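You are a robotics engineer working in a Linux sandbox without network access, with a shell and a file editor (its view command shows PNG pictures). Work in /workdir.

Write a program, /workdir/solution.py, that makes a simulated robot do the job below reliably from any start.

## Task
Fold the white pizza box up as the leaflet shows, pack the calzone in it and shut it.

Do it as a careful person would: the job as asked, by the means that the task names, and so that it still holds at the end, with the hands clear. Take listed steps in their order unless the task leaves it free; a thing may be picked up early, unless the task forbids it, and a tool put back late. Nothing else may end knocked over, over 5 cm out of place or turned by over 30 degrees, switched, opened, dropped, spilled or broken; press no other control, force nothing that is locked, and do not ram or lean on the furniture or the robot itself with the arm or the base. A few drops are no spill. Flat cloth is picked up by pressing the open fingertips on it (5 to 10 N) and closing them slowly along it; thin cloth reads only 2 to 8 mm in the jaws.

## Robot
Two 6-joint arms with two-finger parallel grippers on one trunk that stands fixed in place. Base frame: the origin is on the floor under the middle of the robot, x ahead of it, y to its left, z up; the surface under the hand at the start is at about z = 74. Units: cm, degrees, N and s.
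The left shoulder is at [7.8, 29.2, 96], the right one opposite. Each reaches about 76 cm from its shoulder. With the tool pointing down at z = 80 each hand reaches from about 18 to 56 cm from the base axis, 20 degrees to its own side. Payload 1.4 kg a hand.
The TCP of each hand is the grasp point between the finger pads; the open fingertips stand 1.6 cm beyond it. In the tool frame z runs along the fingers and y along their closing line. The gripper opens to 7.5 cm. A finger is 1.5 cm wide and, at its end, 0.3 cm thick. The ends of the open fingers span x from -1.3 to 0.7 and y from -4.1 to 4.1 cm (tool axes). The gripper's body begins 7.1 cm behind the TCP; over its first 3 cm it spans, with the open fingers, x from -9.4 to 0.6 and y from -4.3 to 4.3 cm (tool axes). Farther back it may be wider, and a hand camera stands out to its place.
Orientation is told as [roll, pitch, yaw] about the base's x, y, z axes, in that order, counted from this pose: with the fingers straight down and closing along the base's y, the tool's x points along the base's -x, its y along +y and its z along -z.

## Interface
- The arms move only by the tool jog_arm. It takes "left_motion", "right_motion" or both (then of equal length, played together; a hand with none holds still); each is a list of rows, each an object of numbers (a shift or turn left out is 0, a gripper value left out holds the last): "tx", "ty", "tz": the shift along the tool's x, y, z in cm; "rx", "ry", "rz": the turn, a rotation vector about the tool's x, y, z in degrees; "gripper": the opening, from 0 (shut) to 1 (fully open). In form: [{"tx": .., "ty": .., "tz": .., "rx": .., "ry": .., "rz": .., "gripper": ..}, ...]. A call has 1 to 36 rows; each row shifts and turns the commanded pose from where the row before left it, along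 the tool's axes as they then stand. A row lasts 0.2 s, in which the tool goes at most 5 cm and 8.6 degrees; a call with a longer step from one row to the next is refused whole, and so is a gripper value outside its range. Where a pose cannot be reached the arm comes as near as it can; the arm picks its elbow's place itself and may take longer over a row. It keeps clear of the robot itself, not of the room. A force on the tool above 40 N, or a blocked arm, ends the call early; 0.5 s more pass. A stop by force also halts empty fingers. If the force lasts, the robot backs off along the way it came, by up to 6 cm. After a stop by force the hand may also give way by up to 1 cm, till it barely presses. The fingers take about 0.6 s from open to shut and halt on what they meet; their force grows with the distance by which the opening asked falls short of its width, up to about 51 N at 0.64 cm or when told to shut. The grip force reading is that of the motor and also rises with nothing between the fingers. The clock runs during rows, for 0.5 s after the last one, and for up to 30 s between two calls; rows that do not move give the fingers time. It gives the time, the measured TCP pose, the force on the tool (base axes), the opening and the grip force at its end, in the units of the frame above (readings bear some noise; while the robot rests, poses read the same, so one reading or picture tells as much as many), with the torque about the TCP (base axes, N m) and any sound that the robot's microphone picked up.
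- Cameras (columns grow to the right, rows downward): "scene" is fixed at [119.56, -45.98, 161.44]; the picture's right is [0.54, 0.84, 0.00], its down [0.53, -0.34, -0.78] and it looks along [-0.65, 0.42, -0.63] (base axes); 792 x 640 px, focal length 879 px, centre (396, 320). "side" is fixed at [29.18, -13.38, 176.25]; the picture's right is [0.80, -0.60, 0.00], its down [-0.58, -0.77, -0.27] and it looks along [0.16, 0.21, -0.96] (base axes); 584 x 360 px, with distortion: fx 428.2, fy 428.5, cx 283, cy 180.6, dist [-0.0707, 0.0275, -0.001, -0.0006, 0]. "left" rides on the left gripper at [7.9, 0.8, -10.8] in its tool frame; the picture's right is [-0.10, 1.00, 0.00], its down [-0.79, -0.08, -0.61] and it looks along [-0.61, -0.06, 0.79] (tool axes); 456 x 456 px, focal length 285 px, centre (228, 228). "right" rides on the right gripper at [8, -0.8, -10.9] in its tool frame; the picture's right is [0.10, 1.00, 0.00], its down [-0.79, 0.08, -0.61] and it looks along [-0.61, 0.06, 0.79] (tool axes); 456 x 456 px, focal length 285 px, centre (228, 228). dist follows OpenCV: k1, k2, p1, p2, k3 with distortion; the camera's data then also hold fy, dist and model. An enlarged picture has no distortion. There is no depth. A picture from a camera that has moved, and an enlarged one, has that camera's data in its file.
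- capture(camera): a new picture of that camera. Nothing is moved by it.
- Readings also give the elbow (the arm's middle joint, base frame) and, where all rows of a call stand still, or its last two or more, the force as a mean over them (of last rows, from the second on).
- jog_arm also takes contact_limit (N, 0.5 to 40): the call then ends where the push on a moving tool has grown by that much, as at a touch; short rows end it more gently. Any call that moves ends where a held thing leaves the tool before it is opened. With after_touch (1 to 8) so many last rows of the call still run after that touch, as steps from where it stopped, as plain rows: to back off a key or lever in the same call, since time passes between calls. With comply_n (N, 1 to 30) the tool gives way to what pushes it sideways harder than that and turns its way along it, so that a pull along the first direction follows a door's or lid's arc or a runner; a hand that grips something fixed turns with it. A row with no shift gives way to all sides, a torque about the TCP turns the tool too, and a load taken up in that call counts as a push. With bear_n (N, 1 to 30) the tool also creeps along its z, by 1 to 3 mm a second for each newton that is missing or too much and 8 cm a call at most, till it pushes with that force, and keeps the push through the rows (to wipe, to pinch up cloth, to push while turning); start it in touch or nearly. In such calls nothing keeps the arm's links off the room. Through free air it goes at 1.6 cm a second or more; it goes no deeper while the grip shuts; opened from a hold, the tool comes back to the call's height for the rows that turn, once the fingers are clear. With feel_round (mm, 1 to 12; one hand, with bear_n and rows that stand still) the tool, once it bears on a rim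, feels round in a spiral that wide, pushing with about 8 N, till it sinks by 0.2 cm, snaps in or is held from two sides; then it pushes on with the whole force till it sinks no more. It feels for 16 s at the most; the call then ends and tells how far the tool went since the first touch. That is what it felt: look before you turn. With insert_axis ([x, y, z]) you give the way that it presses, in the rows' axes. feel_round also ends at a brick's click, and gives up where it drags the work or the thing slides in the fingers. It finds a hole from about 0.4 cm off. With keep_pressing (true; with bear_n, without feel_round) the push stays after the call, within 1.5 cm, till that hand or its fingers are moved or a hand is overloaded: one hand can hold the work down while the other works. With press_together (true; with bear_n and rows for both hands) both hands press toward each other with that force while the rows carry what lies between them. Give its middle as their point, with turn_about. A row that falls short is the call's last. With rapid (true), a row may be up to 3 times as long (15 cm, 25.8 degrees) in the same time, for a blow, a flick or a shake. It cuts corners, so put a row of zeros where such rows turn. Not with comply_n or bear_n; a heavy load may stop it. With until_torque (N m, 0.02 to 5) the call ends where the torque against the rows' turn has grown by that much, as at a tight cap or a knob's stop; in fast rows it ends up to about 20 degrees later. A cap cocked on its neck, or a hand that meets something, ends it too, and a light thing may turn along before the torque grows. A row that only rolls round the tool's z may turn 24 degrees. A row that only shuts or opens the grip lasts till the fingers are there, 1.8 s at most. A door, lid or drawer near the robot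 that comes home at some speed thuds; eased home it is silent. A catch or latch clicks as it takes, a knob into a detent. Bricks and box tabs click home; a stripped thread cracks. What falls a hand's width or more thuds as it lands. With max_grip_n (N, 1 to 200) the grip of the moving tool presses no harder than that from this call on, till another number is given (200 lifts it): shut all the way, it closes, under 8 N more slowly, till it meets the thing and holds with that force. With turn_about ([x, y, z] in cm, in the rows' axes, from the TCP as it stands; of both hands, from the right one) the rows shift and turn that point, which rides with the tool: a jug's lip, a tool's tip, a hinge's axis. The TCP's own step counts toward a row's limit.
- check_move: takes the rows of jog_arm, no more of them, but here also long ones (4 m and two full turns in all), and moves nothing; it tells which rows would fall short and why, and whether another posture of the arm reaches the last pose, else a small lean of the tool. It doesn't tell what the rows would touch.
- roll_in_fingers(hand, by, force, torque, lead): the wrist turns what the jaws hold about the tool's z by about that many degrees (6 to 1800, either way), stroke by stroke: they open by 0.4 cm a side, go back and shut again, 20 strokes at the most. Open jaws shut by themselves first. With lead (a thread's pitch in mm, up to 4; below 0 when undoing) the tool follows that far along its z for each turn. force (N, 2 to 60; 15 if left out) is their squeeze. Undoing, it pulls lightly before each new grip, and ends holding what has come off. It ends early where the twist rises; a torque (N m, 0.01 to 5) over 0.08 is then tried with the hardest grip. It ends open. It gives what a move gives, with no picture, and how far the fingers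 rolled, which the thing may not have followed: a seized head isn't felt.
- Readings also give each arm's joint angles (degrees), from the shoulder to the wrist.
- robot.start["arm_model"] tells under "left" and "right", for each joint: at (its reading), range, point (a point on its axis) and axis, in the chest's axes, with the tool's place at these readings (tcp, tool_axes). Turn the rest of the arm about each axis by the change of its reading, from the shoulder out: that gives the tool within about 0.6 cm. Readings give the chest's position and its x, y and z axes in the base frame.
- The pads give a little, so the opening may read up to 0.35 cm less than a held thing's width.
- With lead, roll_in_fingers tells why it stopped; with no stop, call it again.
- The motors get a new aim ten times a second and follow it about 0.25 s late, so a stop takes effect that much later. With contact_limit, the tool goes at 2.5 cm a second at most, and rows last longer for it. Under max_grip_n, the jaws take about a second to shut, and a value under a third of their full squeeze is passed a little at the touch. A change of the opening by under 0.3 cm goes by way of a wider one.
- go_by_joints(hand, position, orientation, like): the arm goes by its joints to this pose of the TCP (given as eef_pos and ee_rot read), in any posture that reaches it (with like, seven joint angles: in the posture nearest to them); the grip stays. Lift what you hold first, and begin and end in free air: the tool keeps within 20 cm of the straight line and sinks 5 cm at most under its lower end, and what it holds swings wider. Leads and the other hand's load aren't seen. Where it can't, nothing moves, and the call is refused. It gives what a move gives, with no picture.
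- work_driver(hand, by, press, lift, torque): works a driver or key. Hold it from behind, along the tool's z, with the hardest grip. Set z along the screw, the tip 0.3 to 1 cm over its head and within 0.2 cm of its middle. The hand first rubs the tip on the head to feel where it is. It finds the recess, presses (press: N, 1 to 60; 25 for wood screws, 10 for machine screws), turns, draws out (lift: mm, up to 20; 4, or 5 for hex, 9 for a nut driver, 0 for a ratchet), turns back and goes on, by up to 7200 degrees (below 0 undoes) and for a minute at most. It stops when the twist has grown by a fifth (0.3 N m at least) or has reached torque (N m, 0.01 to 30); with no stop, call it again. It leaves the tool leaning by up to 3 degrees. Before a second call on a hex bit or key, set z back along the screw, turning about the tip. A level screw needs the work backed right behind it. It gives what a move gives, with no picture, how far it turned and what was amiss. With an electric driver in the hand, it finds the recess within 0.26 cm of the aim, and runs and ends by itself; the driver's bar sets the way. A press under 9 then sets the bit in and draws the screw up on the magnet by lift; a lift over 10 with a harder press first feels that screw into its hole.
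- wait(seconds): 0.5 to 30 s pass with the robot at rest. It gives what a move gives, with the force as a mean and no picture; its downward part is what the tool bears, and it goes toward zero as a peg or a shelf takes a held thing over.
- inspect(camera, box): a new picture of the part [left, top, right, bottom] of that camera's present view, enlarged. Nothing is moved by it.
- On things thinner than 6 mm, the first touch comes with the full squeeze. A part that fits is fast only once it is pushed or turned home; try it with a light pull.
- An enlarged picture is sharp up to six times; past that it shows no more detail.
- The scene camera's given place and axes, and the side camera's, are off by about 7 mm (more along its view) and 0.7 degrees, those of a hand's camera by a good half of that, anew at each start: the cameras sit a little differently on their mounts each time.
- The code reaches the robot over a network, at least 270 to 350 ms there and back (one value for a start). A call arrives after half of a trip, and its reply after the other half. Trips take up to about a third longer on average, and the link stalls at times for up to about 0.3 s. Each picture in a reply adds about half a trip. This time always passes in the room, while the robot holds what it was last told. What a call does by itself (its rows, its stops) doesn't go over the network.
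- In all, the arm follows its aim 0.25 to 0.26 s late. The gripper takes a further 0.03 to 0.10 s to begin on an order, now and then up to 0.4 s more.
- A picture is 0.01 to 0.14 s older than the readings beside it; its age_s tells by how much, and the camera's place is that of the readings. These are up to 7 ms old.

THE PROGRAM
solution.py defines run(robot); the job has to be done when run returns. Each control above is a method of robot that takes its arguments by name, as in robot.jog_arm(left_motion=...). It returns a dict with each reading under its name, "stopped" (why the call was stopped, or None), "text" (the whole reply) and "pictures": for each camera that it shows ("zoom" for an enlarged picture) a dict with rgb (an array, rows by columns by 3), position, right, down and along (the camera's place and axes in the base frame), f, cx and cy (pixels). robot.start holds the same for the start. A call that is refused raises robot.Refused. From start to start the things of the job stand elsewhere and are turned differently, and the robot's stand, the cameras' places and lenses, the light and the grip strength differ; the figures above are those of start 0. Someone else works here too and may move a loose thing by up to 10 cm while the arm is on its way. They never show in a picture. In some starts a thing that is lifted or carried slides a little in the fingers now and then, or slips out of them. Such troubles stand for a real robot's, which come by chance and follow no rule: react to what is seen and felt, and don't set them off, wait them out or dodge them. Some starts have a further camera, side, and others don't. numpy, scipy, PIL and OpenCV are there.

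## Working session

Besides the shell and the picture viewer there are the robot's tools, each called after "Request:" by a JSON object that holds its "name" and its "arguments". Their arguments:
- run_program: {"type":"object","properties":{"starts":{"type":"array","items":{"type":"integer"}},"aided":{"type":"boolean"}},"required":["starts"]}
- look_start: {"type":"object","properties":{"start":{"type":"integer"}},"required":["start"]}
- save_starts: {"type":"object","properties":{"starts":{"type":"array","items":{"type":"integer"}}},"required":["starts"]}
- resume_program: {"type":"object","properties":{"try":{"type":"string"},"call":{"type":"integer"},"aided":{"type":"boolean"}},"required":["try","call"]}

Start 0 reads:
time: 0.0
left_eef_pos: [27.51, 19.08, 101.58]
left_ee_rot: [0.1, -0.2, -0.1]
left_contact_force: [0.2, -0.1, -0.1]
left_wrist_torque: [-0.04, 0.03, 0.01]
left_grip_width: 7.49
left_grasp_force: 0.0
left_joint angles: [23.0, 2.2, 0.0, 94.1, 83.5, 90.2, 22.9]
left_elbow: [8.8, 28.8, 122.42]
right_eef_pos: [31.44, -10.5, 95.12]
right_ee_rot: [-0.7, 0.6, 0.3]
right_contact_force: [-0.3, -0.4, -0.3]
right_wrist_torque: [-0.01, -0.01, 0.02]
right_grip_width: 7.49
right_grasp_force: 0.1
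right_joint angles: [33.3, 19.7, 0.0, 88.1, 73.2, 90.2, 33.0]
right_elbow: [15.1, -24.0, 120.9]
chest position: [-0.0, -0.0, 96.0]
chest axes: [[1.0, -0.0002, 0.0], [0.0002, 1.0, 0.0], [0.0, 0.0, 1.0]]
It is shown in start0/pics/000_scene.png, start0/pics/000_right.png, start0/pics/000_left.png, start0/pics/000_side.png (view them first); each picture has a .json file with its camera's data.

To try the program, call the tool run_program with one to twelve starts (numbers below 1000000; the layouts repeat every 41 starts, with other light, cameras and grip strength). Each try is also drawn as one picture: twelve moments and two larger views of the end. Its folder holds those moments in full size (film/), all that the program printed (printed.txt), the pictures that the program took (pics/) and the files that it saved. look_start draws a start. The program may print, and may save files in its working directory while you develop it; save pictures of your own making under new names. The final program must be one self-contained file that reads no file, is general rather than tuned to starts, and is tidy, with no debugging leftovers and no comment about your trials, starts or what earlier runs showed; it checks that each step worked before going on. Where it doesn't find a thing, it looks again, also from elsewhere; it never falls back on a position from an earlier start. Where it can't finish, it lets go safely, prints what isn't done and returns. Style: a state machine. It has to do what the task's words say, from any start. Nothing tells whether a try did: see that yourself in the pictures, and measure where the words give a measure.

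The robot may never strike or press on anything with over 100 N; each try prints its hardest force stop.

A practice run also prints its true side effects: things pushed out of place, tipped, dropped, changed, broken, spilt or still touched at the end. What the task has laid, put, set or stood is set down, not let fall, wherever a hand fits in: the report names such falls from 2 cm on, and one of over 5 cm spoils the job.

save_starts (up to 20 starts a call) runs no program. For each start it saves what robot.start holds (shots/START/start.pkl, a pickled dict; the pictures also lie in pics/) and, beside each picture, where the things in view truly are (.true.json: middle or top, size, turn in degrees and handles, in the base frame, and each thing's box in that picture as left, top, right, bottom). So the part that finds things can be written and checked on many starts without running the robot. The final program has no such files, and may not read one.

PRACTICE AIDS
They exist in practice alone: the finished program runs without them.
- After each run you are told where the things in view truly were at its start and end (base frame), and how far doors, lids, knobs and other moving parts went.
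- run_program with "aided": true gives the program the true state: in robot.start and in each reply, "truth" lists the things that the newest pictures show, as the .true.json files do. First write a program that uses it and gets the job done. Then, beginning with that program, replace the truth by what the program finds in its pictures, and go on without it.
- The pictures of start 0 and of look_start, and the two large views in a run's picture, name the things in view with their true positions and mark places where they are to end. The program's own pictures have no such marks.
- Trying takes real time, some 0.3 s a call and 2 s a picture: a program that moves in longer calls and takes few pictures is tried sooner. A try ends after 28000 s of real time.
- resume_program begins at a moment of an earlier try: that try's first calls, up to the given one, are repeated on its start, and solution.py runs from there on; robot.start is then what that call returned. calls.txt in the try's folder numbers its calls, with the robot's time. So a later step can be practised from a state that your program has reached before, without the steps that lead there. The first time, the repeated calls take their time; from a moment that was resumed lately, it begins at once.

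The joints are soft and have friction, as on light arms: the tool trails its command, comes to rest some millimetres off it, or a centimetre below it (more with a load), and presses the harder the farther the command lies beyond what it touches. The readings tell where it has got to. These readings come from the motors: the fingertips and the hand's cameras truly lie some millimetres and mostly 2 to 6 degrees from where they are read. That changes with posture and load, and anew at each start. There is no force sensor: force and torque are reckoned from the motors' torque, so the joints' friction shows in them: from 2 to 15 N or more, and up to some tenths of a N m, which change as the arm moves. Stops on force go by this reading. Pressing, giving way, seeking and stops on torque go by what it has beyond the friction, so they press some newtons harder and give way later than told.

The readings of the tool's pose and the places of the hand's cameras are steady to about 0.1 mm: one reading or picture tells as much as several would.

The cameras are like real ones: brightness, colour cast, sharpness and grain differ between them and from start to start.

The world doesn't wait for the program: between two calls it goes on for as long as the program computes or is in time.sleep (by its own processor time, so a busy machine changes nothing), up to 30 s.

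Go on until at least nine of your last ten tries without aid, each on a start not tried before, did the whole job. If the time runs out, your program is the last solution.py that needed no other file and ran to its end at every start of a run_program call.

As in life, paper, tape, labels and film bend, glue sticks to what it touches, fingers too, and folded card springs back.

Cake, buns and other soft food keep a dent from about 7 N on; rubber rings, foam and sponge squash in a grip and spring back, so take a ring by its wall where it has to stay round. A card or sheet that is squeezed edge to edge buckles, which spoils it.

```bash
cd /workdir; ls -laR . | head -50; for f in start0/pics/*.json; do echo $f; cat $f; echo; done; nproc; free -g; python3 -V
```

```text
.:
total 16
drwxr-xr-x  4 agent agent 4096 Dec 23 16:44 .
drwxr-xr-x 22 root  root  4096 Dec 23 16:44 ..
drwxr-xr-x  2 agent agent 4096 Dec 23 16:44 pics
drwxr-xr-x  3 agent agent 4096 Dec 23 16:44 start0

./pics:
total 8
drwxr-xr-x 2 agent agent 4096 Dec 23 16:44 .
drwxr-xr-x 4 agent agent 4096 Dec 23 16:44 ..

./start0:
total 12
drwxr-xr-x 3 agent agent 4096 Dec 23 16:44 .
drwxr-xr-x 4 agent agent 4096 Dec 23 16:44 ..
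drwxr-xr-x 2 agent agent 4096 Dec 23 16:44 pics

./start0/pics:
total 1472
drwxr-xr-x 2 agent agent   4096 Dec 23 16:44 .
drwxr-xr-x 3 agent agent   4096 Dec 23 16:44 ..
-rw-r--r-- 1 agent agent    196 Jan  1  1970 000_left.json
-rw-r--r-- 1 agent agent 270016 Jan  1  1970 000_left.png
-rw-r--r-- 1 agent agent    196 Jan  1  1970 000_right.json
-rw-r--r-- 1 agent agent 250290 Jan  1  1970 000_right.png
-rw-r--r-- 1 agent agent    196 Jan  1  1970 000_scene.json
-rw-r--r-- 1 agent agent 630862 Jan  1  1970 000_scene.png
-rw-r--r-- 1 agent agent    276 Jan  1  1970 000_side.json
-rw-r--r-- 1 agent agent 321504 Jan  1  1970 000_side.png
start0/pics/000_left.json
{"position": [19.65, 19.88, 112.4], "right": [0.0976, 0.9952, 0.0026], "down": [0.7853, -0.0787, 0.6141], "along": [0.6114, -0.0578, -0.7893], "f": 285.3, "cx": 228.0, "cy": 228.0, "age_s": 0.042}
start0/pics/000_right.json
{"position": [23.51, -11.12, 106.28], "right": [-0.1047, 0.9945, -0.0107], "down": [0.7936, 0.09, 0.6018], "along": [0.5994, 0.0544, -0.7986], "f": 285.3, "cx": 228.0, "cy": 228.0, "age_s": 0.023}
start0/pics/000_scene.json
{"position": [119.56, -45.98, 161.44], "right": [0.5393, 0.8421, 0.0], "down": [0.532, -0.3407, -0.7752], "along": [-0.6528, 0.4181, -0.6317], "f": 879.2, "cx": 396.0, "cy": 320.0, "age_s": 0.026}
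start0/pics/000_side.json
{"position": [29.18, -13.38, 176.25], "right": [0.7998, -0.6003, 0.0], "down": [-0.5783, -0.7704, -0.2686], "along": [0.1613, 0.2148, -0.9632], "f": 428.2, "cx": 283.0, "cy": 180.6, "fy": 428.5, "dist": [-0.0707, 0.0275, -0.001, -0.0006, 0], "model": "radial", "age_s": 0.033}
2
               total        used        free      shared  buff/cache   available
Mem:               3           0           3           0           0           3
Swap:              0           0           0
Python 3.13.15
```

View /workdir/start0/pics/000_scene.png

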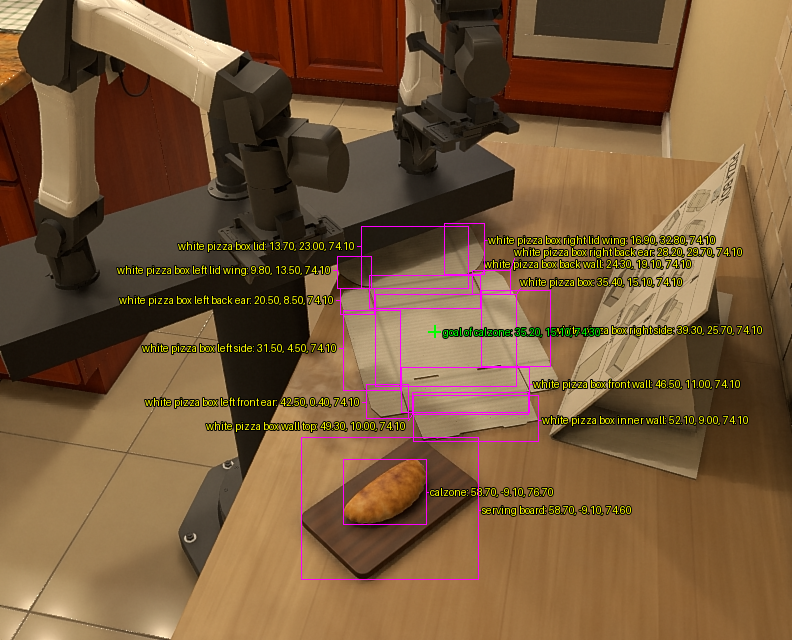

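View /workdir/start0/pics/000_side.png

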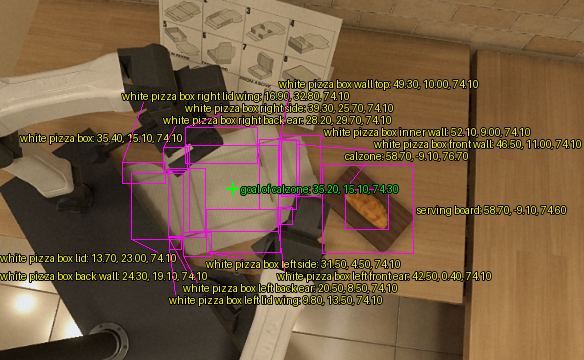

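View /workdir/start0/pics/000_left.png

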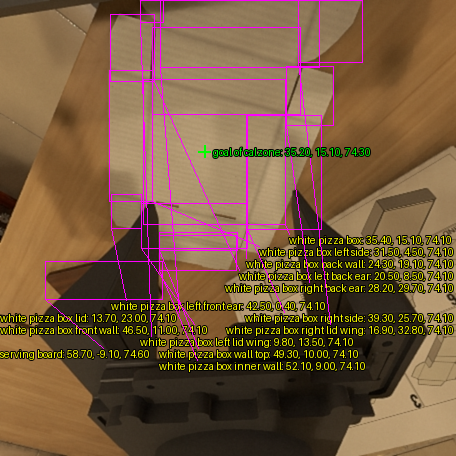

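View /workdir/start0/pics/000_right.png

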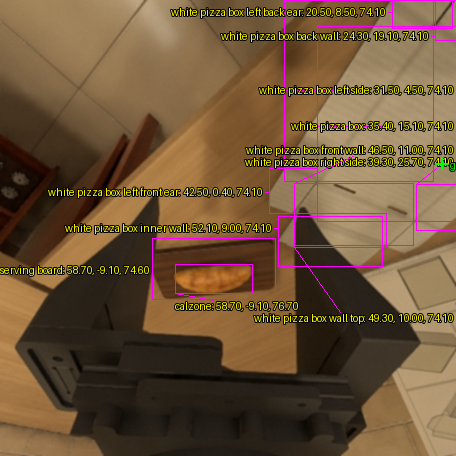

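Request:
{"name": "save_starts", "arguments": {"starts": [0,1,2,3,4,5,6,7,8,9,10,11,12,13,14,15,16,17,18,19]}}

```text
shots/0: start.pkl, pics/000_scene.true.json, pics/000_right.true.json, pics/000_left.true.json, pics/000_side.true.json
shots/1: start.pkl, pics/000_scene.true.json, pics/000_right.true.json, pics/000_left.true.json, pics/000_side.true.json
shots/2: start.pkl, pics/000_scene.true.json, pics/000_right.true.json, pics/000_left.true.json, pics/000_side.true.json
shots/3: start.pkl, pics/000_scene.true.json, pics/000_right.true.json, pics/000_left.true.json, pics/000_side.true.json
shots/4: start.pkl, pics/000_scene.true.json, pics/000_right.true.json, pics/000_left.true.json, pics/000_side.true.json
shots/5: start.pkl, pics/000_scene.true.json, pics/000_right.true.json, pics/000_left.true.json, pics/000_side.true.json
shots/6: start.pkl, pics/000_scene.true.json, pics/000_right.true.json, pics/000_left.true.json, pics/000_side.true.json
shots/7: start.pkl, pics/000_scene.true.json, pics/000_right.true.json, pics/000_left.true.json, pics/000_side.true.json
shots/8: start.pkl, pics/000_scene.true.json, pics/000_right.true.json, pics/000_left.true.json, pics/000_side.true.json
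shots/9: start.pkl, pics/000_scene.true.json, pics/000_right.true.json, pics/000_left.true.json, pics/000_side.true.json
shots/10: start.pkl, pics/000_scene.true.json, pics/000_right.true.json, pics/000_left.true.json, pics/000_side.true.json
shots/11: start.pkl, pics/000_scene.true.json, pics/000_right.true.json, pics/000_left.true.json, pics/000_side.true.json
shots/12: start.pkl, pics/000_scene.true.json, pics/000_right.true.json, pics/000_left.true.json, pics/000_side.true.json
shots/13: start.pkl, pics/000_scene.true.json, pics/000_right.true.json, pics/000_left.true.json, pics/000_side.true.json
shots/14: start.pkl, pics/000_scene.true.json, pics/000_right.true.json, pics/000_left.true.json, pics/000_side.true.json
shots/15: start.pkl, pics/000_scene.true.json, pics/000_right.true.json, pics/000_left.true.json, pics/000_side.true.json
shots/16: start.pkl, pics/000_scene.true.json, pics/000_right.true.json, pics/000_left.true.json, pics/000_side.true.json
shots/17: start.pkl, pics/000_scene.true.json, pics/000_right.true.json, pics/000_left.true.json, pics/000_side.true.json
shots/18: start.pkl, pics/000_scene.true.json, pics/000_right.true.json, pics/000_left.true.json, pics/000_side.true.json
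shots/19: start.pkl, pics/000_scene.true.json, pics/000_right.true.json, pics/000_left.true.json, pics/000_side.true.json
```

```bash
cd /workdir; ls -R shots/0 pics | head -30; cat shots/0/pics/000_scene.true.json; python3 -c "
import pickle
s=pickle.load(open('shots/0/start.pkl','rb'))
for k,v in s.items():
    if k!='pictures': print(k, ':', v)
print(s['pictures'].keys())
"
```

```text
pics:

shots/0:
pics
start.pkl

shots/0/pics:
000_left.json
000_left.png
000_left.true.json
000_right.json
000_right.png
000_right.true.json
000_scene.json
000_scene.png
000_scene.true.json
000_side.json
000_side.png
000_side.true.json
{"time_s": 0.0, "things": [{"name": "white pizza box", "centre": [35.4, 15.1, 74.1], "size": [17.3, 18.3, 0.3], "yaw": 70.0, "tilt": 0, "foot_top_z": [74.0, 74.3], "box": [375, 294, 516, 386]}, {"name": "calzone", "centre": [58.7, -9.1, 76.7], "size": [12.4, 5.5, 3.0], "yaw": -80.0, "tilt": 0, "foot_top_z": [75.2, 78.2], "box": [343, 459, 426, 524]}, {"name": "white pizza box inside", "top": [35.2, 15.1, 74.3], "size": [14.6, 14.6], "yaw": 70.0}, {"name": "white pizza box left side", "centre": [31.5, 4.5, 74.1], "moves": "turns", "axis": [-0.94, 0.34, 0.0], "pivot": [32.4, 7.0, 74.1], "now": 0.0, "shut_open": [90.0, 0.0], "box": [343, 310, 400, 390]}, {"name": "white pizza box left front ear", "centre": [42.5, 0.4, 74.1], "handles": [[45.0, 0.6, 74.1]], "moves": "turns", "axis": [-0.34, -0.94, 0.0], "pivot": [39.7, 1.4, 74.1], "now": -0.0, "shut_open": [90.0, 0.0], "box": [366, 384, 408, 418]}, {"name": "white pizza box back wall", "centre": [24.3, 19.1, 74.1], "moves": "turns", "axis": [0.34, 0.94, 0.0], "pivot": [26.8, 18.2, 74.1], "now": -0.0, "shut_open": [90.0, 0.0], "box": [369, 275, 480, 308]}, {"name": "white pizza box left back ear", "centre":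 [20.5, 8.5, 74.1], "handles": [[18.7, 10.3, 74.1]], "moves": "turns", "axis": [0.34, 0.94, 0.0], "pivot": [23.2, 7.4, 74.1], "now": 0.0, "shut_open": [90.0, 0.0], "box": [340, 288, 374, 314]}, {"name": "white pizza box right back ear", "centre": [28.2, 29.7, 74.1], "handles": [[26.0, 30.1, 74.1]], "moves": "turns", "axis": [0.34, 0.94, 0.0], "pivot": [31.0, 28.8, 74.1], "now": 0.0, "shut_open": [90.0, 0.0], "box": [472, 270, 510, 294]}, {"name": "white pizza box right side", "centre": [39.3, 25.7, 74.1], "moves": "turns", "axis": [0.94, -0.34, 0.0], "pivot": [38.4, 23.2, 74.1], "now": 0.0, "shut_open": [90.0, 0.0], "box": [481, 290, 550, 366]}, {"name": "white pizza box lid", "centre": [13.7, 23.0, 74.1], "moves": "turns", "axis": [0.34, 0.94, 0.0], "pivot": [21.8, 20.1, 74.1], "now": 0.0, "shut_open": [90.0, 0.0], "box": [361, 226, 468, 288]}, {"name": "white pizza box right lid wing", "centre": [16.9, 32.8, 74.1], "handles": [[16.3, 34.8, 74.1]], "moves": "turns", "axis": [0.94, -0.34, 0.0], "pivot": [16.5, 30.7, 74.1], "now": 0.0, "shut_open": [90.0, 0.0], "box": [444, 223, 484, 274]}, {"name": "white pizza box front wall", "centre": [46.5, 11.0, 74.1], "moves": "turns", "axis": [-0.34, -0.94, 0.0], "pivot": [44.0, 11.9, 74.1], "now": -0.0, "shut_open": [90.0, 0.0], "box": [401, 367, 529, 412]}, {"name": "white pizza box left lid wing", "centre": [9.8, 13.5, 74.1], "handles": [[8.1, 12.4, 74.1]], "moves": "turns", "axis": [-0.94, 0.34, 0.0], "pivot": [10.8, 15.3, 74.1], "now": 0.0, "shut_open": [90.0, 0.0], "box": [337, 256, 371, 288]}, {"name": "white pizza box wall top", "centre": [49.3, 10.0, 74.1], "moves": "turns", "axis": [-0.34, -0.94, 0.0], "pivot": [49.0, 10.1, 74.1], "now": -0.0, "shut_open": [90.0, 0.0], "box": [412, 392, 528, 414]}, {"name": "serving board",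 "centre": [58.7, -9.1, 74.6], "size": [12.0, 20.0, 1.2], "yaw": -170.0, "tilt": 0, "foot_top_z": [74.0, 75.2], "box": [301, 437, 478, 579]}, {"name": "white pizza box inner wall", "centre": [52.1, 9.0, 74.1], "handles": [[53.8, 8.3, 74.1]], "moves": "turns", "axis": [-0.34, -0.94, 0.0], "pivot": [49.6, 9.9, 74.1], "now": -0.0, "shut_open": [90.0, 0.0], "box": [413, 395, 538, 441]}]}stopped : None
text : time: 0.0
left_eef_pos: [27.51, 19.08, 101.58]
left_ee_rot: [0.1, -0.2, -0.1]
left_contact_force: [0.2, -0.1, -0.1]
left_wrist_torque: [-0.04, 0.03, 0.01]
left_grip_width: 7.49
left_grasp_force: 0.0
left_joint angles: [23.0, 2.2, 0.0, 94.1, 83.5, 90.2, 22.9]
left_elbow: [8.8, 28.8, 122.42]
right_eef_pos: [31.44, -10.5, 95.12]
right_ee_rot: [-0.7, 0.6, 0.3]
right_contact_force: [-0.3, -0.4, -0.3]
right_wrist_torque: [-0.01, -0.01, 0.02]
right_grip_width: 7.49
right_grasp_force: 0.1
right_joint angles: [33.3, 19.7, 0.0, 88.1, 73.2, 90.2, 33.0]
right_elbow: [15.1, -24.0, 120.9]
chest position: [-0.0, -0.0, 96.0]
chest axes: [[1.0, -0.0002, 0.0], [0.0002, 1.0, 0.0], [0.0, 0.0, 1.0]]
time : 0.0
left_eef_pos : [27.51, 19.08, 101.58]
left_ee_rot : [0.1, -0.2, -0.1]
left_contact_force : [0.2, -0.1, -0.1]
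left_wrist_torque : [-0.04, 0.03, 0.01]
left_grip_width : 7.49
left_grasp_force : 0.0
left_joint angles : [23.0, 2.2, 0.0, 94.1, 83.5, 90.2, 22.9]
left_elbow : [8.8, 28.8, 122.42]
right_eef_pos : [31.44, -10.5, 95.12]
right_ee_rot : [-0.7, 0.6, 0.3]
right_contact_force : [-0.3, -0.4, -0.3]
right_wrist_torque : [-0.01, -0.01, 0.02]
right_grip_width : 7.49
right_grasp_force : 0.1
right_joint angles : [33.3, 19.7, 0.0, 88.1, 73.2, 90.2, 33.0]
right_elbow : [15.1, -24.0, 120.9]
chest position : [-0.0, -0.0, 96.0]
chest axes : [[1.0, -0.0002, 0.0], [0.0002, 1.0, 0.0], [0.0, 0.0, 1.0]]
arm_model : {'left': {'at': [22.98, 2.25, 0.0, 94.13, 83.48, 90.18, 22.92], 'range': [[-148.0, 173.0], [-88.0, 118.0], [0.0, 0.0], [2.0, 175.0], [-88.0, 88.0], [2.0, 178.0], [-118.0, 118.0]], 'point': [[6.0, 30.0, -4.09], [7.84, 29.22, 0.0], [7.84, 29.22, 0.0], [8.79, 28.81, 26.38], [31.82, 19.05, 29.62], [35.48, 17.5, 22.23], [31.86, 19.05, 18.69]], 'axis': [[0.0, 0.0, -1.0], [0.3904, 0.9207, 0.0], [0.0, 0.0, 0.0], [0.3904, 0.9207, 0.0], [0.3904, 0.9207, 0.0], [0.9207, -0.3904, 0.0026], [-0.0036, -0.0019, 1.0]], 'slides': [False, False, False, False, False, False, False], 'tcp': [27.5, 19.08, 5.58], 'tool_axes': [[-1.0, 0.001, -0.0036], [0.001, 1.0, 0.0019], [0.0036, 0.0019, -1.0]]}, 'right': {'at': [33.3, 19.68, 0.0, 88.08, 73.15, 90.25, 32.95], 'range': [[-148.0, 173.0], [-88.0, 118.0], [0.0, 0.0], [2.0, 175.0], [-88.0, 88.0], [2.0, 178.0], [-118.0, 118.0]], 'point': [[6.0, -30.0, -4.09], [7.67, -28.9, 0.0], [7.67, -28.9, 0.0], [15.1, -24.02, 24.86], [36.13, -10.2, 23.1], [39.33, -8.1, 15.63], [35.99, -10.31, 12.17]], 'axis': [[0.0, 0.0, 1.0], [-0.5491, 0.8358, 0.0], [0.0, 0.0, 0.0], [-0.5491, 0.8358, 0.0], [-0.5491, 0.8358, 0.0], [-0.8357, -0.549, 0.016], [-0.011, -0.0124, -0.9999]], 'slides':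 [False, False, False, False, False, False, False], 'tcp': [31.45, -10.5, -0.88], 'tool_axes': [[-0.9999, -0.0061, 0.0111], [-0.0062, 0.9999, -0.0124], [-0.011, -0.0124, -0.9999]]}}
dict_keys(['scene', 'right', 'left', 'side'])
```

Request:
{"name": "save_starts", "arguments": {"starts": [20,21,22,23,24,25,26,27,28,29]}}

```text
shots/20: start.pkl, pics/000_scene.true.json, pics/000_right.true.json, pics/000_left.true.json, pics/000_side.true.json
shots/21: start.pkl, pics/000_scene.true.json, pics/000_right.true.json, pics/000_left.true.json, pics/000_side.true.json
shots/22: start.pkl, pics/000_scene.true.json, pics/000_right.true.json, pics/000_left.true.json, pics/000_side.true.json
shots/23: start.pkl, pics/000_scene.true.json, pics/000_right.true.json, pics/000_left.true.json, pics/000_side.true.json
shots/24: start.pkl, pics/000_scene.true.json, pics/000_right.true.json, pics/000_left.true.json, pics/000_side.true.json
shots/25: start.pkl, pics/000_scene.true.json, pics/000_right.true.json, pics/000_left.true.json, pics/000_side.true.json
shots/26: start.pkl, pics/000_scene.true.json, pics/000_right.true.json, pics/000_left.true.json, pics/000_side.true.json
shots/27: start.pkl, pics/000_scene.true.json, pics/000_right.true.json, pics/000_left.true.json, pics/000_side.true.json
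shots/28: start.pkl, pics/000_scene.true.json, pics/000_right.true.json, pics/000_left.true.json, pics/000_side.true.json
shots/29: start.pkl, pics/000_scene.true.json, pics/000_right.true.json, pics/000_left.true.json, pics/000_side.true.json
```

```bash
cd /workdir; mkdir -p v; cat > tools.py <<'EOF'
import json, pickle, numpy as np, cv2, glob, os
from PIL import Image
def montage(files, out, cols=3, scale=1.0, labels=None):
    ims=[cv2.imread(f) if isinstance(f,str) else f for f in files]
    ims=[cv2.resize(i,None,fx=scale,fy=scale,interpolation=cv2.INTER_AREA if scale<1 else cv2.INTER_CUBIC) for i in ims]
    h=max(i.shape[0] for i in ims); w=max(i.shape[1] for i in ims)
    rows=(len(ims)+cols-1)//cols
    M=np.zeros((rows*h,cols*w,3),np.uint8)
    for k,i in enumerate(ims):
        r,c=divmod(k,cols); M[r*h:r*h+i.shape[0],c*w:c*w+i.shape[1]]=i
        if labels: cv2.putText(M,str(labels[k]),(c*w+4,r*h+18),0,0.6,(0,255,255),2)
    cv2.imwrite(out,M)
def truth(s):
    d={}
    for f in glob.glob(f'shots/{s}/pics/*.true.json'):
        for t in json.load(open(f))['things']: d[t['name']]=t
    return d
EOF
python3 -c "
from tools import *
for s in range(30):
    d=truth(s); st=pickle.load(open(f'shots/{s}/start.pkl','rb'))
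    b=d['white pizza box']; c=d.get('calzone'); sb=d.get('serving board')
    print(s,b['centre'],b['size'],b['yaw'],'calz',c['centre'],c['size'],c['yaw'],'board',sb['centre'],sb['yaw'], list(st['pictures'].keys())[3:], [k for k in d if 'pizza' not in k][2:], st['chest position'])
montage([f'shots/{s}/pics/000_scene.png' for s in range(12)],'v/m.png',4,0.6,list(range(12)))
"
```

```text
0 [35.4, 15.1, 74.1] [17.3, 18.3, 0.3] 70.0 calz [58.7, -9.1, 76.7] [12.4, 5.5, 3.0] -80.0 board [58.7, -9.1, 74.6] -170.0 ['side'] [] [-0.0, -0.0, 96.0]Traceback (most recent call last):
  File "<string>", line 6, in <module>
    print(s,b['centre'],b['size'],b['yaw'],'calz',c['centre'],c['size'],c['yaw'],'board',sb['centre'],sb['yaw'], list(st['pictures'].keys())[3:], [k for k in d if 'pizza' not in k][2:], st['chest position'])
                                                                                         ~~^^^^^^^^^^
TypeError: 'NoneType' object is not subscriptable
```

View /workdir/v/m.png

```text
The path /workdir/v/m.png does not exist. Please provide a valid path.
```

```bash
cd /workdir; python3 -c "
from tools import *
for s in range(30):
    d=truth(s); st=pickle.load(open(f'shots/{s}/start.pkl','rb'))
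    b=d['white pizza box']; c=d.get('calzone')
    print(s,b['centre'],b['size'],b['yaw'],'calz',c['centre'],c['size'],c['yaw'], list(st['pictures'].keys())[3:], [(k,d[k].get('centre'),d[k].get('size'),d[k].get('yaw')) for k in d if 'pizza' not in k and k!='calzone'], st['chest position'])
montage([f'shots/{s}/pics/000_scene.png' for s in range(12)],'v/m.png',4,0.6,list(range(12)))
"
```

```text
0 [35.4, 15.1, 74.1] [17.3, 18.3, 0.3] 70.0 calz [58.7, -9.1, 76.7] [12.4, 5.5, 3.0] -80.0 ['side'] [('serving board', [58.7, -9.1, 74.6], [12.0, 20.0, 1.2], -170.0)] [-0.0, -0.0, 96.0]
1 [46.9, 19.1, 74.1] [17.3, 18.3, 0.3] 75.0 calz [69.1, -7.4, 76.7] [12.4, 5.5, 3.0] 170.0 ['side'] [] [0.01, -0.01, 96.0]
2 [37.8, 5.1, 74.1] [17.3, 18.3, 0.3] 16.0 calz [70.5, -13.7, 76.7] [12.4, 5.5, 3.0] -47.0 ['side'] [] [-0.01, -0.0, 96.01]
3 [31.5, 11.8, 74.1] [17.3, 18.3, 0.3] 38.0 calz [53.4, -13.2, 76.7] [12.4, 5.5, 3.0] 169.0 ['side'] [] [-0.0, 0.01, 95.98]
4 [49.2, 16.6, 74.1] [17.3, 18.3, 0.3] -13.0 calz [53.8, -17.3, 76.7] [12.4, 5.5, 3.0] -132.0 ['side'] [] [0.0, -0.01, 96.0]
5 [29.2, 7.2, 74.1] [17.3, 18.3, 0.3] 46.0 calz [66.6, -18.5, 76.7] [12.4, 5.5, 3.0] 19.0 ['side'] [] [0.01, -0.01, 96.0]
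6 [43.2, 12.7, 74.1] [17.3, 18.3, 0.3] 75.0 calz [60.4, -13.2, 76.7] [12.4, 5.5, 3.0] 24.0 ['side'] [] [-0.01, 0.0, 96.0]
7 [40.4, 10.2, 74.1] [17.3, 18.3, 0.3] 66.0 calz [59.2, -16.7, 76.7] [12.4, 5.5, 3.0] -6.0 ['side'] [] [0.0, 0.0, 96.01]
8 [32.0, 7.9, 74.1] [17.3, 18.3, 0.3] 24.0 calz [60.7, -10.1, 76.7] [12.4, 5.5, 3.0] -115.0 ['side'] [] [0.0, -0.01, 96.02]
9 [51.3, 17.8, 74.1] [17.3, 18.3, 0.3] 15.0 calz [60.4, -15.1, 76.7] [12.4, 5.5, 3.0] 172.0 ['side'] [] [-0.01, 0.0, 96.01]
10 [26.8, 20.2, 74.1] [17.3, 18.3, 0.3] 74.0 calz [47.1, -1.3, 76.7] [12.4, 5.5, 3.0] -128.0 ['side'] [] [0.01, 0.02, 95.99]
11 [48.7, 18.7, 74.1] [17.3, 18.3, 0.3] -17.0 calz [59.5, -19.1, 76.7] [12.4, 5.5, 3.0] 72.0 ['side'] [] [0.01, 0.0, 96.01]
12 [33.7, 8.3, 74.1] [17.3, 18.3, 0.3] 21.0 calz [60.5, -4.8, 76.7] [12.4, 5.5, 3.0] -93.0 ['side'] [] [-0.01, 0.02, 96.02]
13 [24.7, 16.4, 74.1] [17.3, 18.3, 0.3] 38.0 calz [61.5, -6.5, 76.7] [12.4, 5.5, 3.0] 107.0 ['side'] [] [0.01, -0.01, 95.99]
14 [39.2, 1.1, 74.1] [17.3, 18.3, 0.3] 45.0 calz [70.5, -17.0, 76.7] [12.4, 5.5, 3.0] 92.0 ['side'] [] [-0.01, -0.01, 95.99]
15 [46.3, 18.6, 74.1] [17.3, 18.3, 0.3] 2.0 calz [52.7, -19.8, 76.7] [12.4, 5.5, 3.0] -129.0 ['side'] [('serving board', [52.6, -19.8, 74.6], [12.0, 20.0, 1.2], 141.0)] [-0.01, -0.01, 95.99]
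16 [35.1, 16.4, 74.1] [17.3, 18.3, 0.3] -17.0 calz [54.6, -19.5, 76.7] [12.4, 5.5, 3.0] 132.0 ['side'] [] [-0.01, -0.01, 95.99]
17 [26.8, 15.2, 74.1] [17.3, 18.3, 0.3] 61.0 calz [53.9, -8.3, 76.7] [12.4, 5.5, 3.0] -40.0 ['side'] [] [0.01, 0.0, 96.01]
18 [48.8, 18.2, 74.1] [17.3, 18.3, 0.3] -30.0 calz [48.1, -22.5, 76.7] [12.4, 5.5, 3.0] 129.0 ['side'] [('serving board', [48.1, -22.5, 74.6], [12.0, 20.0, 1.2], 39.0)] [0.01, -0.01, 96.0]
19 [39.1, 8.4, 74.1] [17.3, 18.3, 0.3] 21.0 calz [57.7, -17.8, 76.7] [12.4, 5.5, 3.0] 77.0 ['side'] [] [-0.02, -0.01, 96.01]
20 [29.6, 26.7, 74.1] [17.3, 18.3, 0.3] 56.0 calz [60.6, 8.0, 76.7] [12.4, 5.5, 3.0] 164.0 ['side'] [] [-0.01, -0.0, 95.99]
21 [44.7, 6.4, 74.1] [17.3, 18.3, 0.3] 65.0 calz [66.9, -17.8, 76.7] [12.4, 5.5, 3.0] 153.0 ['side'] [] [0.01, 0.02, 95.99]
22 [38.5, 2.6, 74.1] [17.3, 18.3, 0.3] 48.0 calz [62.6, -18.0, 76.7] [12.4, 5.5, 3.0] -144.0 ['side'] [] [0.0, 0.01, 95.98]
23 [32.0, 8.1, 74.1] [17.3, 18.3, 0.3] 21.0 calz [57.7, -12.4, 76.7] [12.4, 5.5, 3.0] 161.0 ['side'] [] [0.0, 0.02, 96.01]
24 [38.6, 12.9, 74.1] [17.3, 18.3, 0.3] 17.0 calz [67.9, -21.3, 76.7] [12.4, 5.5, 3.0] 134.0 ['side'] [] [-0.01, 0.0, 95.99]
25 [36.4, 17.2, 74.1] [17.3, 18.3, 0.3] 37.0 calz [62.0, -4.8, 76.7] [12.4, 5.5, 3.0] 174.0 ['side'] [] [0.0, -0.01, 95.98]
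26 [30.8, 15.5, 74.1] [17.3, 18.3, 0.3] 39.0 calz [57.1, -13.2, 76.7] [12.4, 5.5, 3.0] -12.0 ['side'] [] [-0.0, 0.01, 96.01]
27 [30.1, 21.0, 74.1] [17.3, 18.3, 0.3] 81.0 calz [53.0, -9.0, 76.7] [12.4, 5.5, 3.0] 26.0 ['side'] [] [-0.01, 0.01, 95.99]
28 [35.9, 14.4, 74.1] [17.3, 18.3, 0.3] 75.0 calz [67.5, 8.9, 76.7] [12.4, 5.5, 3.0] -39.0 ['side'] [] [-0.01, 0.01, 96.02]
29 [34.4, 6.4, 74.1] [17.3, 18.3, 0.3] 49.0 calz [62.2, -11.1, 76.7] [12.4, 5.5, 3.0] -137.0 ['side'] [] [-0.02, 0.02, 96.0]
```

View /workdir/v/m.png

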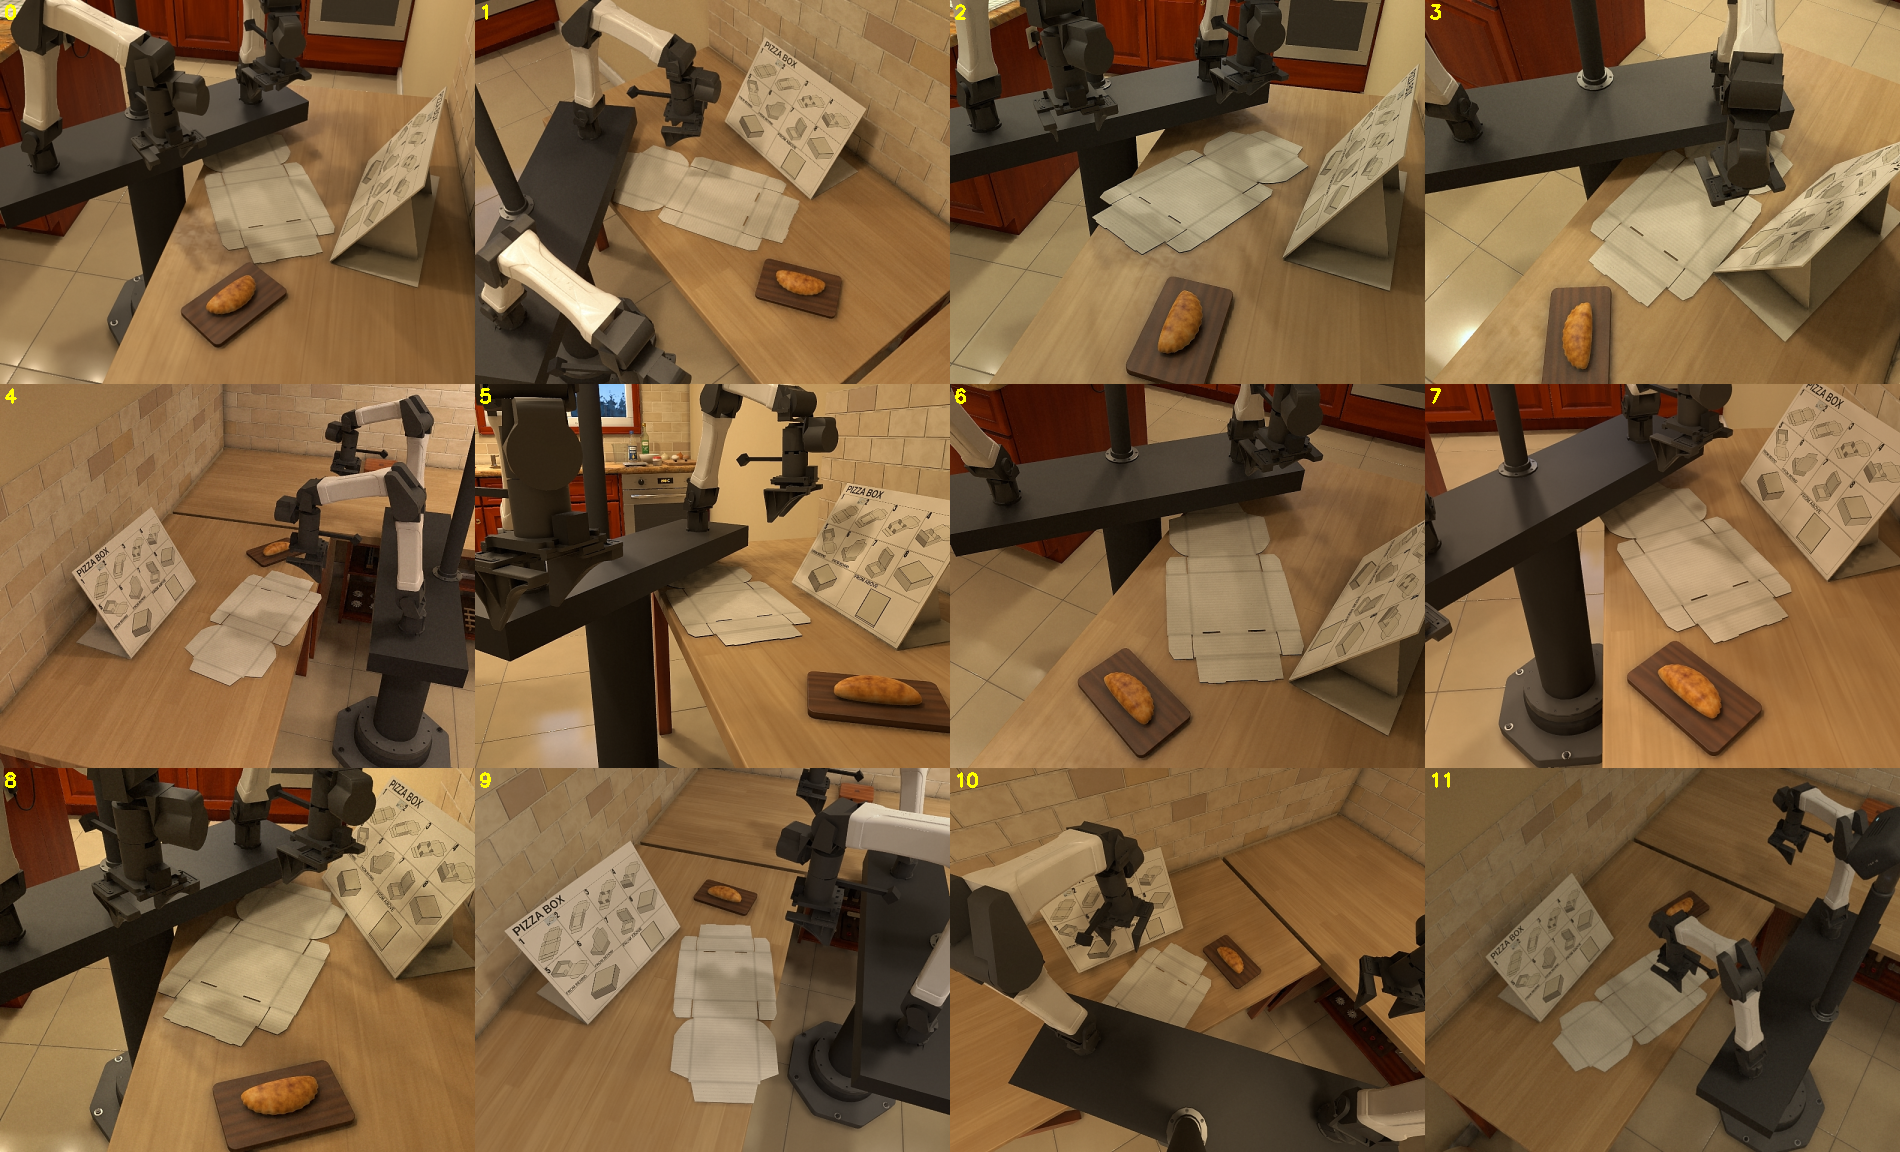

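```bash
cd /workdir; cat > solution.py <<'EOF'
import numpy as np, cv2, json
def run(robot):
    print(json.dumps(robot.start.get('truth'))[:200])
    boxes=[[450,50,650,260],[430,120,560,250],[500,100,620,220],[480,180,620,320],[540,140,680,280],[220,230,560,430]]
    for i,b in enumerate(boxes):
        r=robot.inspect(camera='scene',box=b)
        z=r['pictures']['zoom']
        print(z['rgb'].shape, {k:v for k,v in z.items() if k!='rgb'})
        print(r['text'])
EOF
```

```text
(no output)
```

Request:
{"name": "run_program", "arguments": {"starts": [1], "aided": true}}

```text
start 1: the program ran to its end; ended at 3 s after 6 calls; force stops 0; side effects: none; picture: runs/003_start1/film.png
truly, at the start (base frame, cm): white pizza box middle [46.9, 19.1, 74.1], turned 75.0 degrees; calzone middle [69.1, -7.4, 76.7], turned 170.0 degrees; white pizza box inside top [46.7, 19.2, 74.3], turned 75.0 degrees; white pizza box back wall middle [35.5, 22.2, 74.1], turned to -0.0 degrees (shut 90.0, open 0.0); white pizza box lid middle [24.6, 25.2, 74.1], turned to 0.0 degrees (shut 90.0, open 0.0); white pizza box right back ear middle [38.5, 33.1, 74.1], turned to 0.0 degrees (shut 90.0, open 0.0); white pizza box left back ear middle [32.6, 11.3, 74.1], turned to 0.0 degrees (shut 90.0, open 0.0); white pizza box right lid wing middle [26.9, 35.2, 74.1], turned to 0.0 degrees (shut 90.0, open 0.0); white pizza box left lid wing middle [21.5, 15.4, 74.1], turned to 0.0 degrees (shut 90.0, open 0.0); white pizza box lid flap middle [14.1, 28.0, 74.1], turned to 0.0 degrees (shut 90.0, open 0.0); white pizza box right side middle [49.9, 30.0, 74.1], turned to 0.0 degrees (shut 90.0, open 0.0); white pizza box left side middle [43.9, 8.2, 74.1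], turned to 0.0 degrees (shut 90.0, open 0.0); white pizza box front wall middle [58.3, 16.0, 74.1], turned to -0.0 degrees (shut 90.0, open 0.0); white pizza box right front ear middle [61.2, 26.9, 74.1], turned to -0.0 degrees (shut 90.0, open 0.0); white pizza box left front ear middle [55.3, 5.1, 74.1], turned to -0.0 degrees (shut 90.0, open 0.0); white pizza box wall top middle [61.2, 15.2, 74.1], turned to -0.0 degrees (shut 90.0, open 0.0)
truly, at the end (base frame, cm): white pizza box middle [46.9, 19.1, 74.1], turned 75.0 degrees; calzone middle [69.1, -7.4, 76.7], turned 170.0 degrees; white pizza box inside top [46.7, 19.2, 74.3], turned 75.0 degrees; white pizza box back wall middle [35.5, 22.2, 74.1], turned to -0.0 degrees (shut 90.0, open 0.0); white pizza box lid middle [24.6, 25.2, 74.1], turned to 0.0 degrees (shut 90.0, open 0.0); white pizza box right back ear middle [38.5, 33.1, 74.1], turned to 0.0 degrees (shut 90.0, open 0.0); white pizza box left back ear middle [32.6, 11.3, 74.1], turned to 0.0 degrees (shut 90.0, open 0.0); white pizza box right lid wing middle [26.9, 35.2, 74.1], turned to 0.0 degrees (shut 90.0, open 0.0); white pizza box left lid wing middle [21.5, 15.4, 74.1], turned to 0.0 degrees (shut 90.0, open 0.0); white pizza box lid flap middle [14.1, 28.0, 74.1], turned to 0.0 degrees (shut 90.0, open 0.0); white pizza box right side middle [49.9, 30.0, 74.1], turned to 0.0 degrees (shut 90.0, open 0.0); white pizza box left side middle [43.9, 8.2, 74.1], turned to 0.0 degrees (shut 90.0, open 0.0); white pizza box front wall middle [58.3, 16.0, 74.1], turned to -0.0 degrees (shut 90.0, open 0.0); white pizza box right front ear middle [61.2, 26.9, 74.1], turned to -0.0 degrees (shut 90.0, open 0.0); white pizza box left front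 ear middle [55.3, 5.1, 74.1], turned to -0.0 degrees (shut 90.0, open 0.0); white pizza box wall top middle [61.2, 15.2, 74.1], turned to -0.0 degrees (shut 90.0, open 0.0)
truly, parts that move: white pizza box back wall turns from 90 (shut) to 0 (open) degrees: -0 at the start, -0 to -0 on the way, -0 at the end; white pizza box lid turns from 90 (shut) to 0 (open) degrees: 0 at the start, 0 to 0 on the way, 0 at the end; white pizza box right back ear turns from 90 (shut) to 0 (open) degrees: 0 at the start, 0 to 0 on the way, 0 at the end; white pizza box left back ear turns from 90 (shut) to 0 (open) degrees: 0 at the start, 0 to 0 on the way, 0 at the end; white pizza box right lid wing turns from 90 (shut) to 0 (open) degrees: 0 at the start, 0 to 0 on the way, 0 at the end; white pizza box left lid wing turns from 90 (shut) to 0 (open) degrees: 0 at the start, 0 to 0 on the way, 0 at the end; white pizza box lid flap turns from 90 (shut) to 0 (open) degrees: 0 at the start, 0 to 0 on the way, 0 at the end; white pizza box right side turns from 90 (shut) to 0 (open) degrees: 0 at the start, 0 to 0 on the way, 0 at the end
[{"name": "white pizza box", "centre": [46.9, 19.1, 74.1], "size": [17.3, 18.3, 0.3], "yaw": 75.0, "tilt": 0, "foot_top_z": [74.0, 74.3]}, {"name": "calzone", "centre": [69.1, -7.4, 76.7], "size": [12
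(640, 792, 3) {'position': array([ 58.44, -79.23, 190.04]), 'right': array([0.9903, 0.1393, 0.    ]), 'down': array([ 0.1048, -0.7452, -0.6586]), 'along': array([-0.0917,  0.6522, -0.7525]), 'f': 2679.4, 'cx': -73.3, 'cy': 822.9, 'age_s': 0.026}
3.05 times; it has an f, cx and cy of its own
(640, 792, 3) {'position': array([ 58.44, -79.23, 190.04]), 'right': array([0.9903, 0.1393, 0.    ]), 'down': array([ 0.1048, -0.7452, -0.6586]), 'along': array([-0.0917,  0.6522, -0.7525]), 'f': 4328.3, 'cx': -91.4, 'cy': 984.6, 'age_s': 0.031}
4.92 times; it has an f, cx and cy of its own
(640, 792, 3) {'position': array([ 58.44, -79.23, 190.04]), 'right': array([0.9903, 0.1393, 0.    ]), 'down': array([ 0.1048, -0.7452, -0.6586]), 'along': array([-0.0917,  0.6522, -0.7525]), 'f': 4689.0, 'cx': -478.7, 'cy': 1173.3, 'age_s': 0.014}
5.33 times; it has an f, cx and cy of its own
(640, 792, 3) {'position': array([ 58.44, -79.23, 190.04]), 'right': array([0.9903, 0.1393, 0.    ]), 'down': array([ 0.1048, -0.7452, -0.6586]), 'along': array([-0.0917,  0.6522, -0.7525]), 'f': 4019.2, 'cx': -308.0, 'cy': 640.0, 'age_s': 0.039}
4.57 times; it has an f, cx and cy of its own
(640, 792, 3) {'position': array([ 58.44, -79.23, 190.04]), 'right': array([0.9903, 0.1393, 0.    ]), 'down': array([ 0.1048, -0.7452, -0.6586]), 'along': array([-0.0917,  0.6522, -0.7525]), 'f': 4019.2, 'cx': -582.3, 'cy': 822.9, 'age_s': 0.02}
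4.57 times; it has an f, cx and cy of its own
(640, 792, 3) {'position': array([ 58.44, -79.23, 190.04]), 'right': array([0.9903, 0.1393, 0.    ]), 'down': array([ 0.1048, -0.7452, -0.6586]), 'along': array([-0.0917,  0.6522, -0.7525]), 'f': 2048.0, 'cx': 410.0, 'cy': 296.7, 'age_s': 0.021}
2.33 times; it has an f, cx and cy of its own
```

```bash
cd /workdir; ls -R runs/003_start1; cat runs/003_start1/calls.txt; python3 -c "
from tools import *
montage(sorted(glob.glob('runs/003_start1/pics/*zoom*.png'))[:6],'v/m.png',3,0.8)
"
```

```text
runs/003_start1:
calls.txt
film
film.png
pics
printed.txt
solution.py

runs/003_start1/film:
00_0s.png
01_0s.png
02_0s.png
03_0s.png
04_0s.png
05_0s.png
06_3s.png
07_3s.png
08_3s.png
09_3s.png
10_3s.png
11_3s.png

runs/003_start1/pics:
000_left.json
000_left.png
000_right.json
000_right.png
000_scene.json
000_scene.png
000_side.json
000_side.png
001_zoom.json
001_zoom.png
002_zoom.json
002_zoom.png
003_zoom.json
003_zoom.png
004_zoom.json
004_zoom.png
005_zoom.json
005_zoom.png
006_zoom.json
006_zoom.png
1 0.3 s inspect
2 0.8 s inspect
3 1.4 s inspect
4 2.0 s inspect
5 2.5 s inspect
6 3.1 s inspect
```

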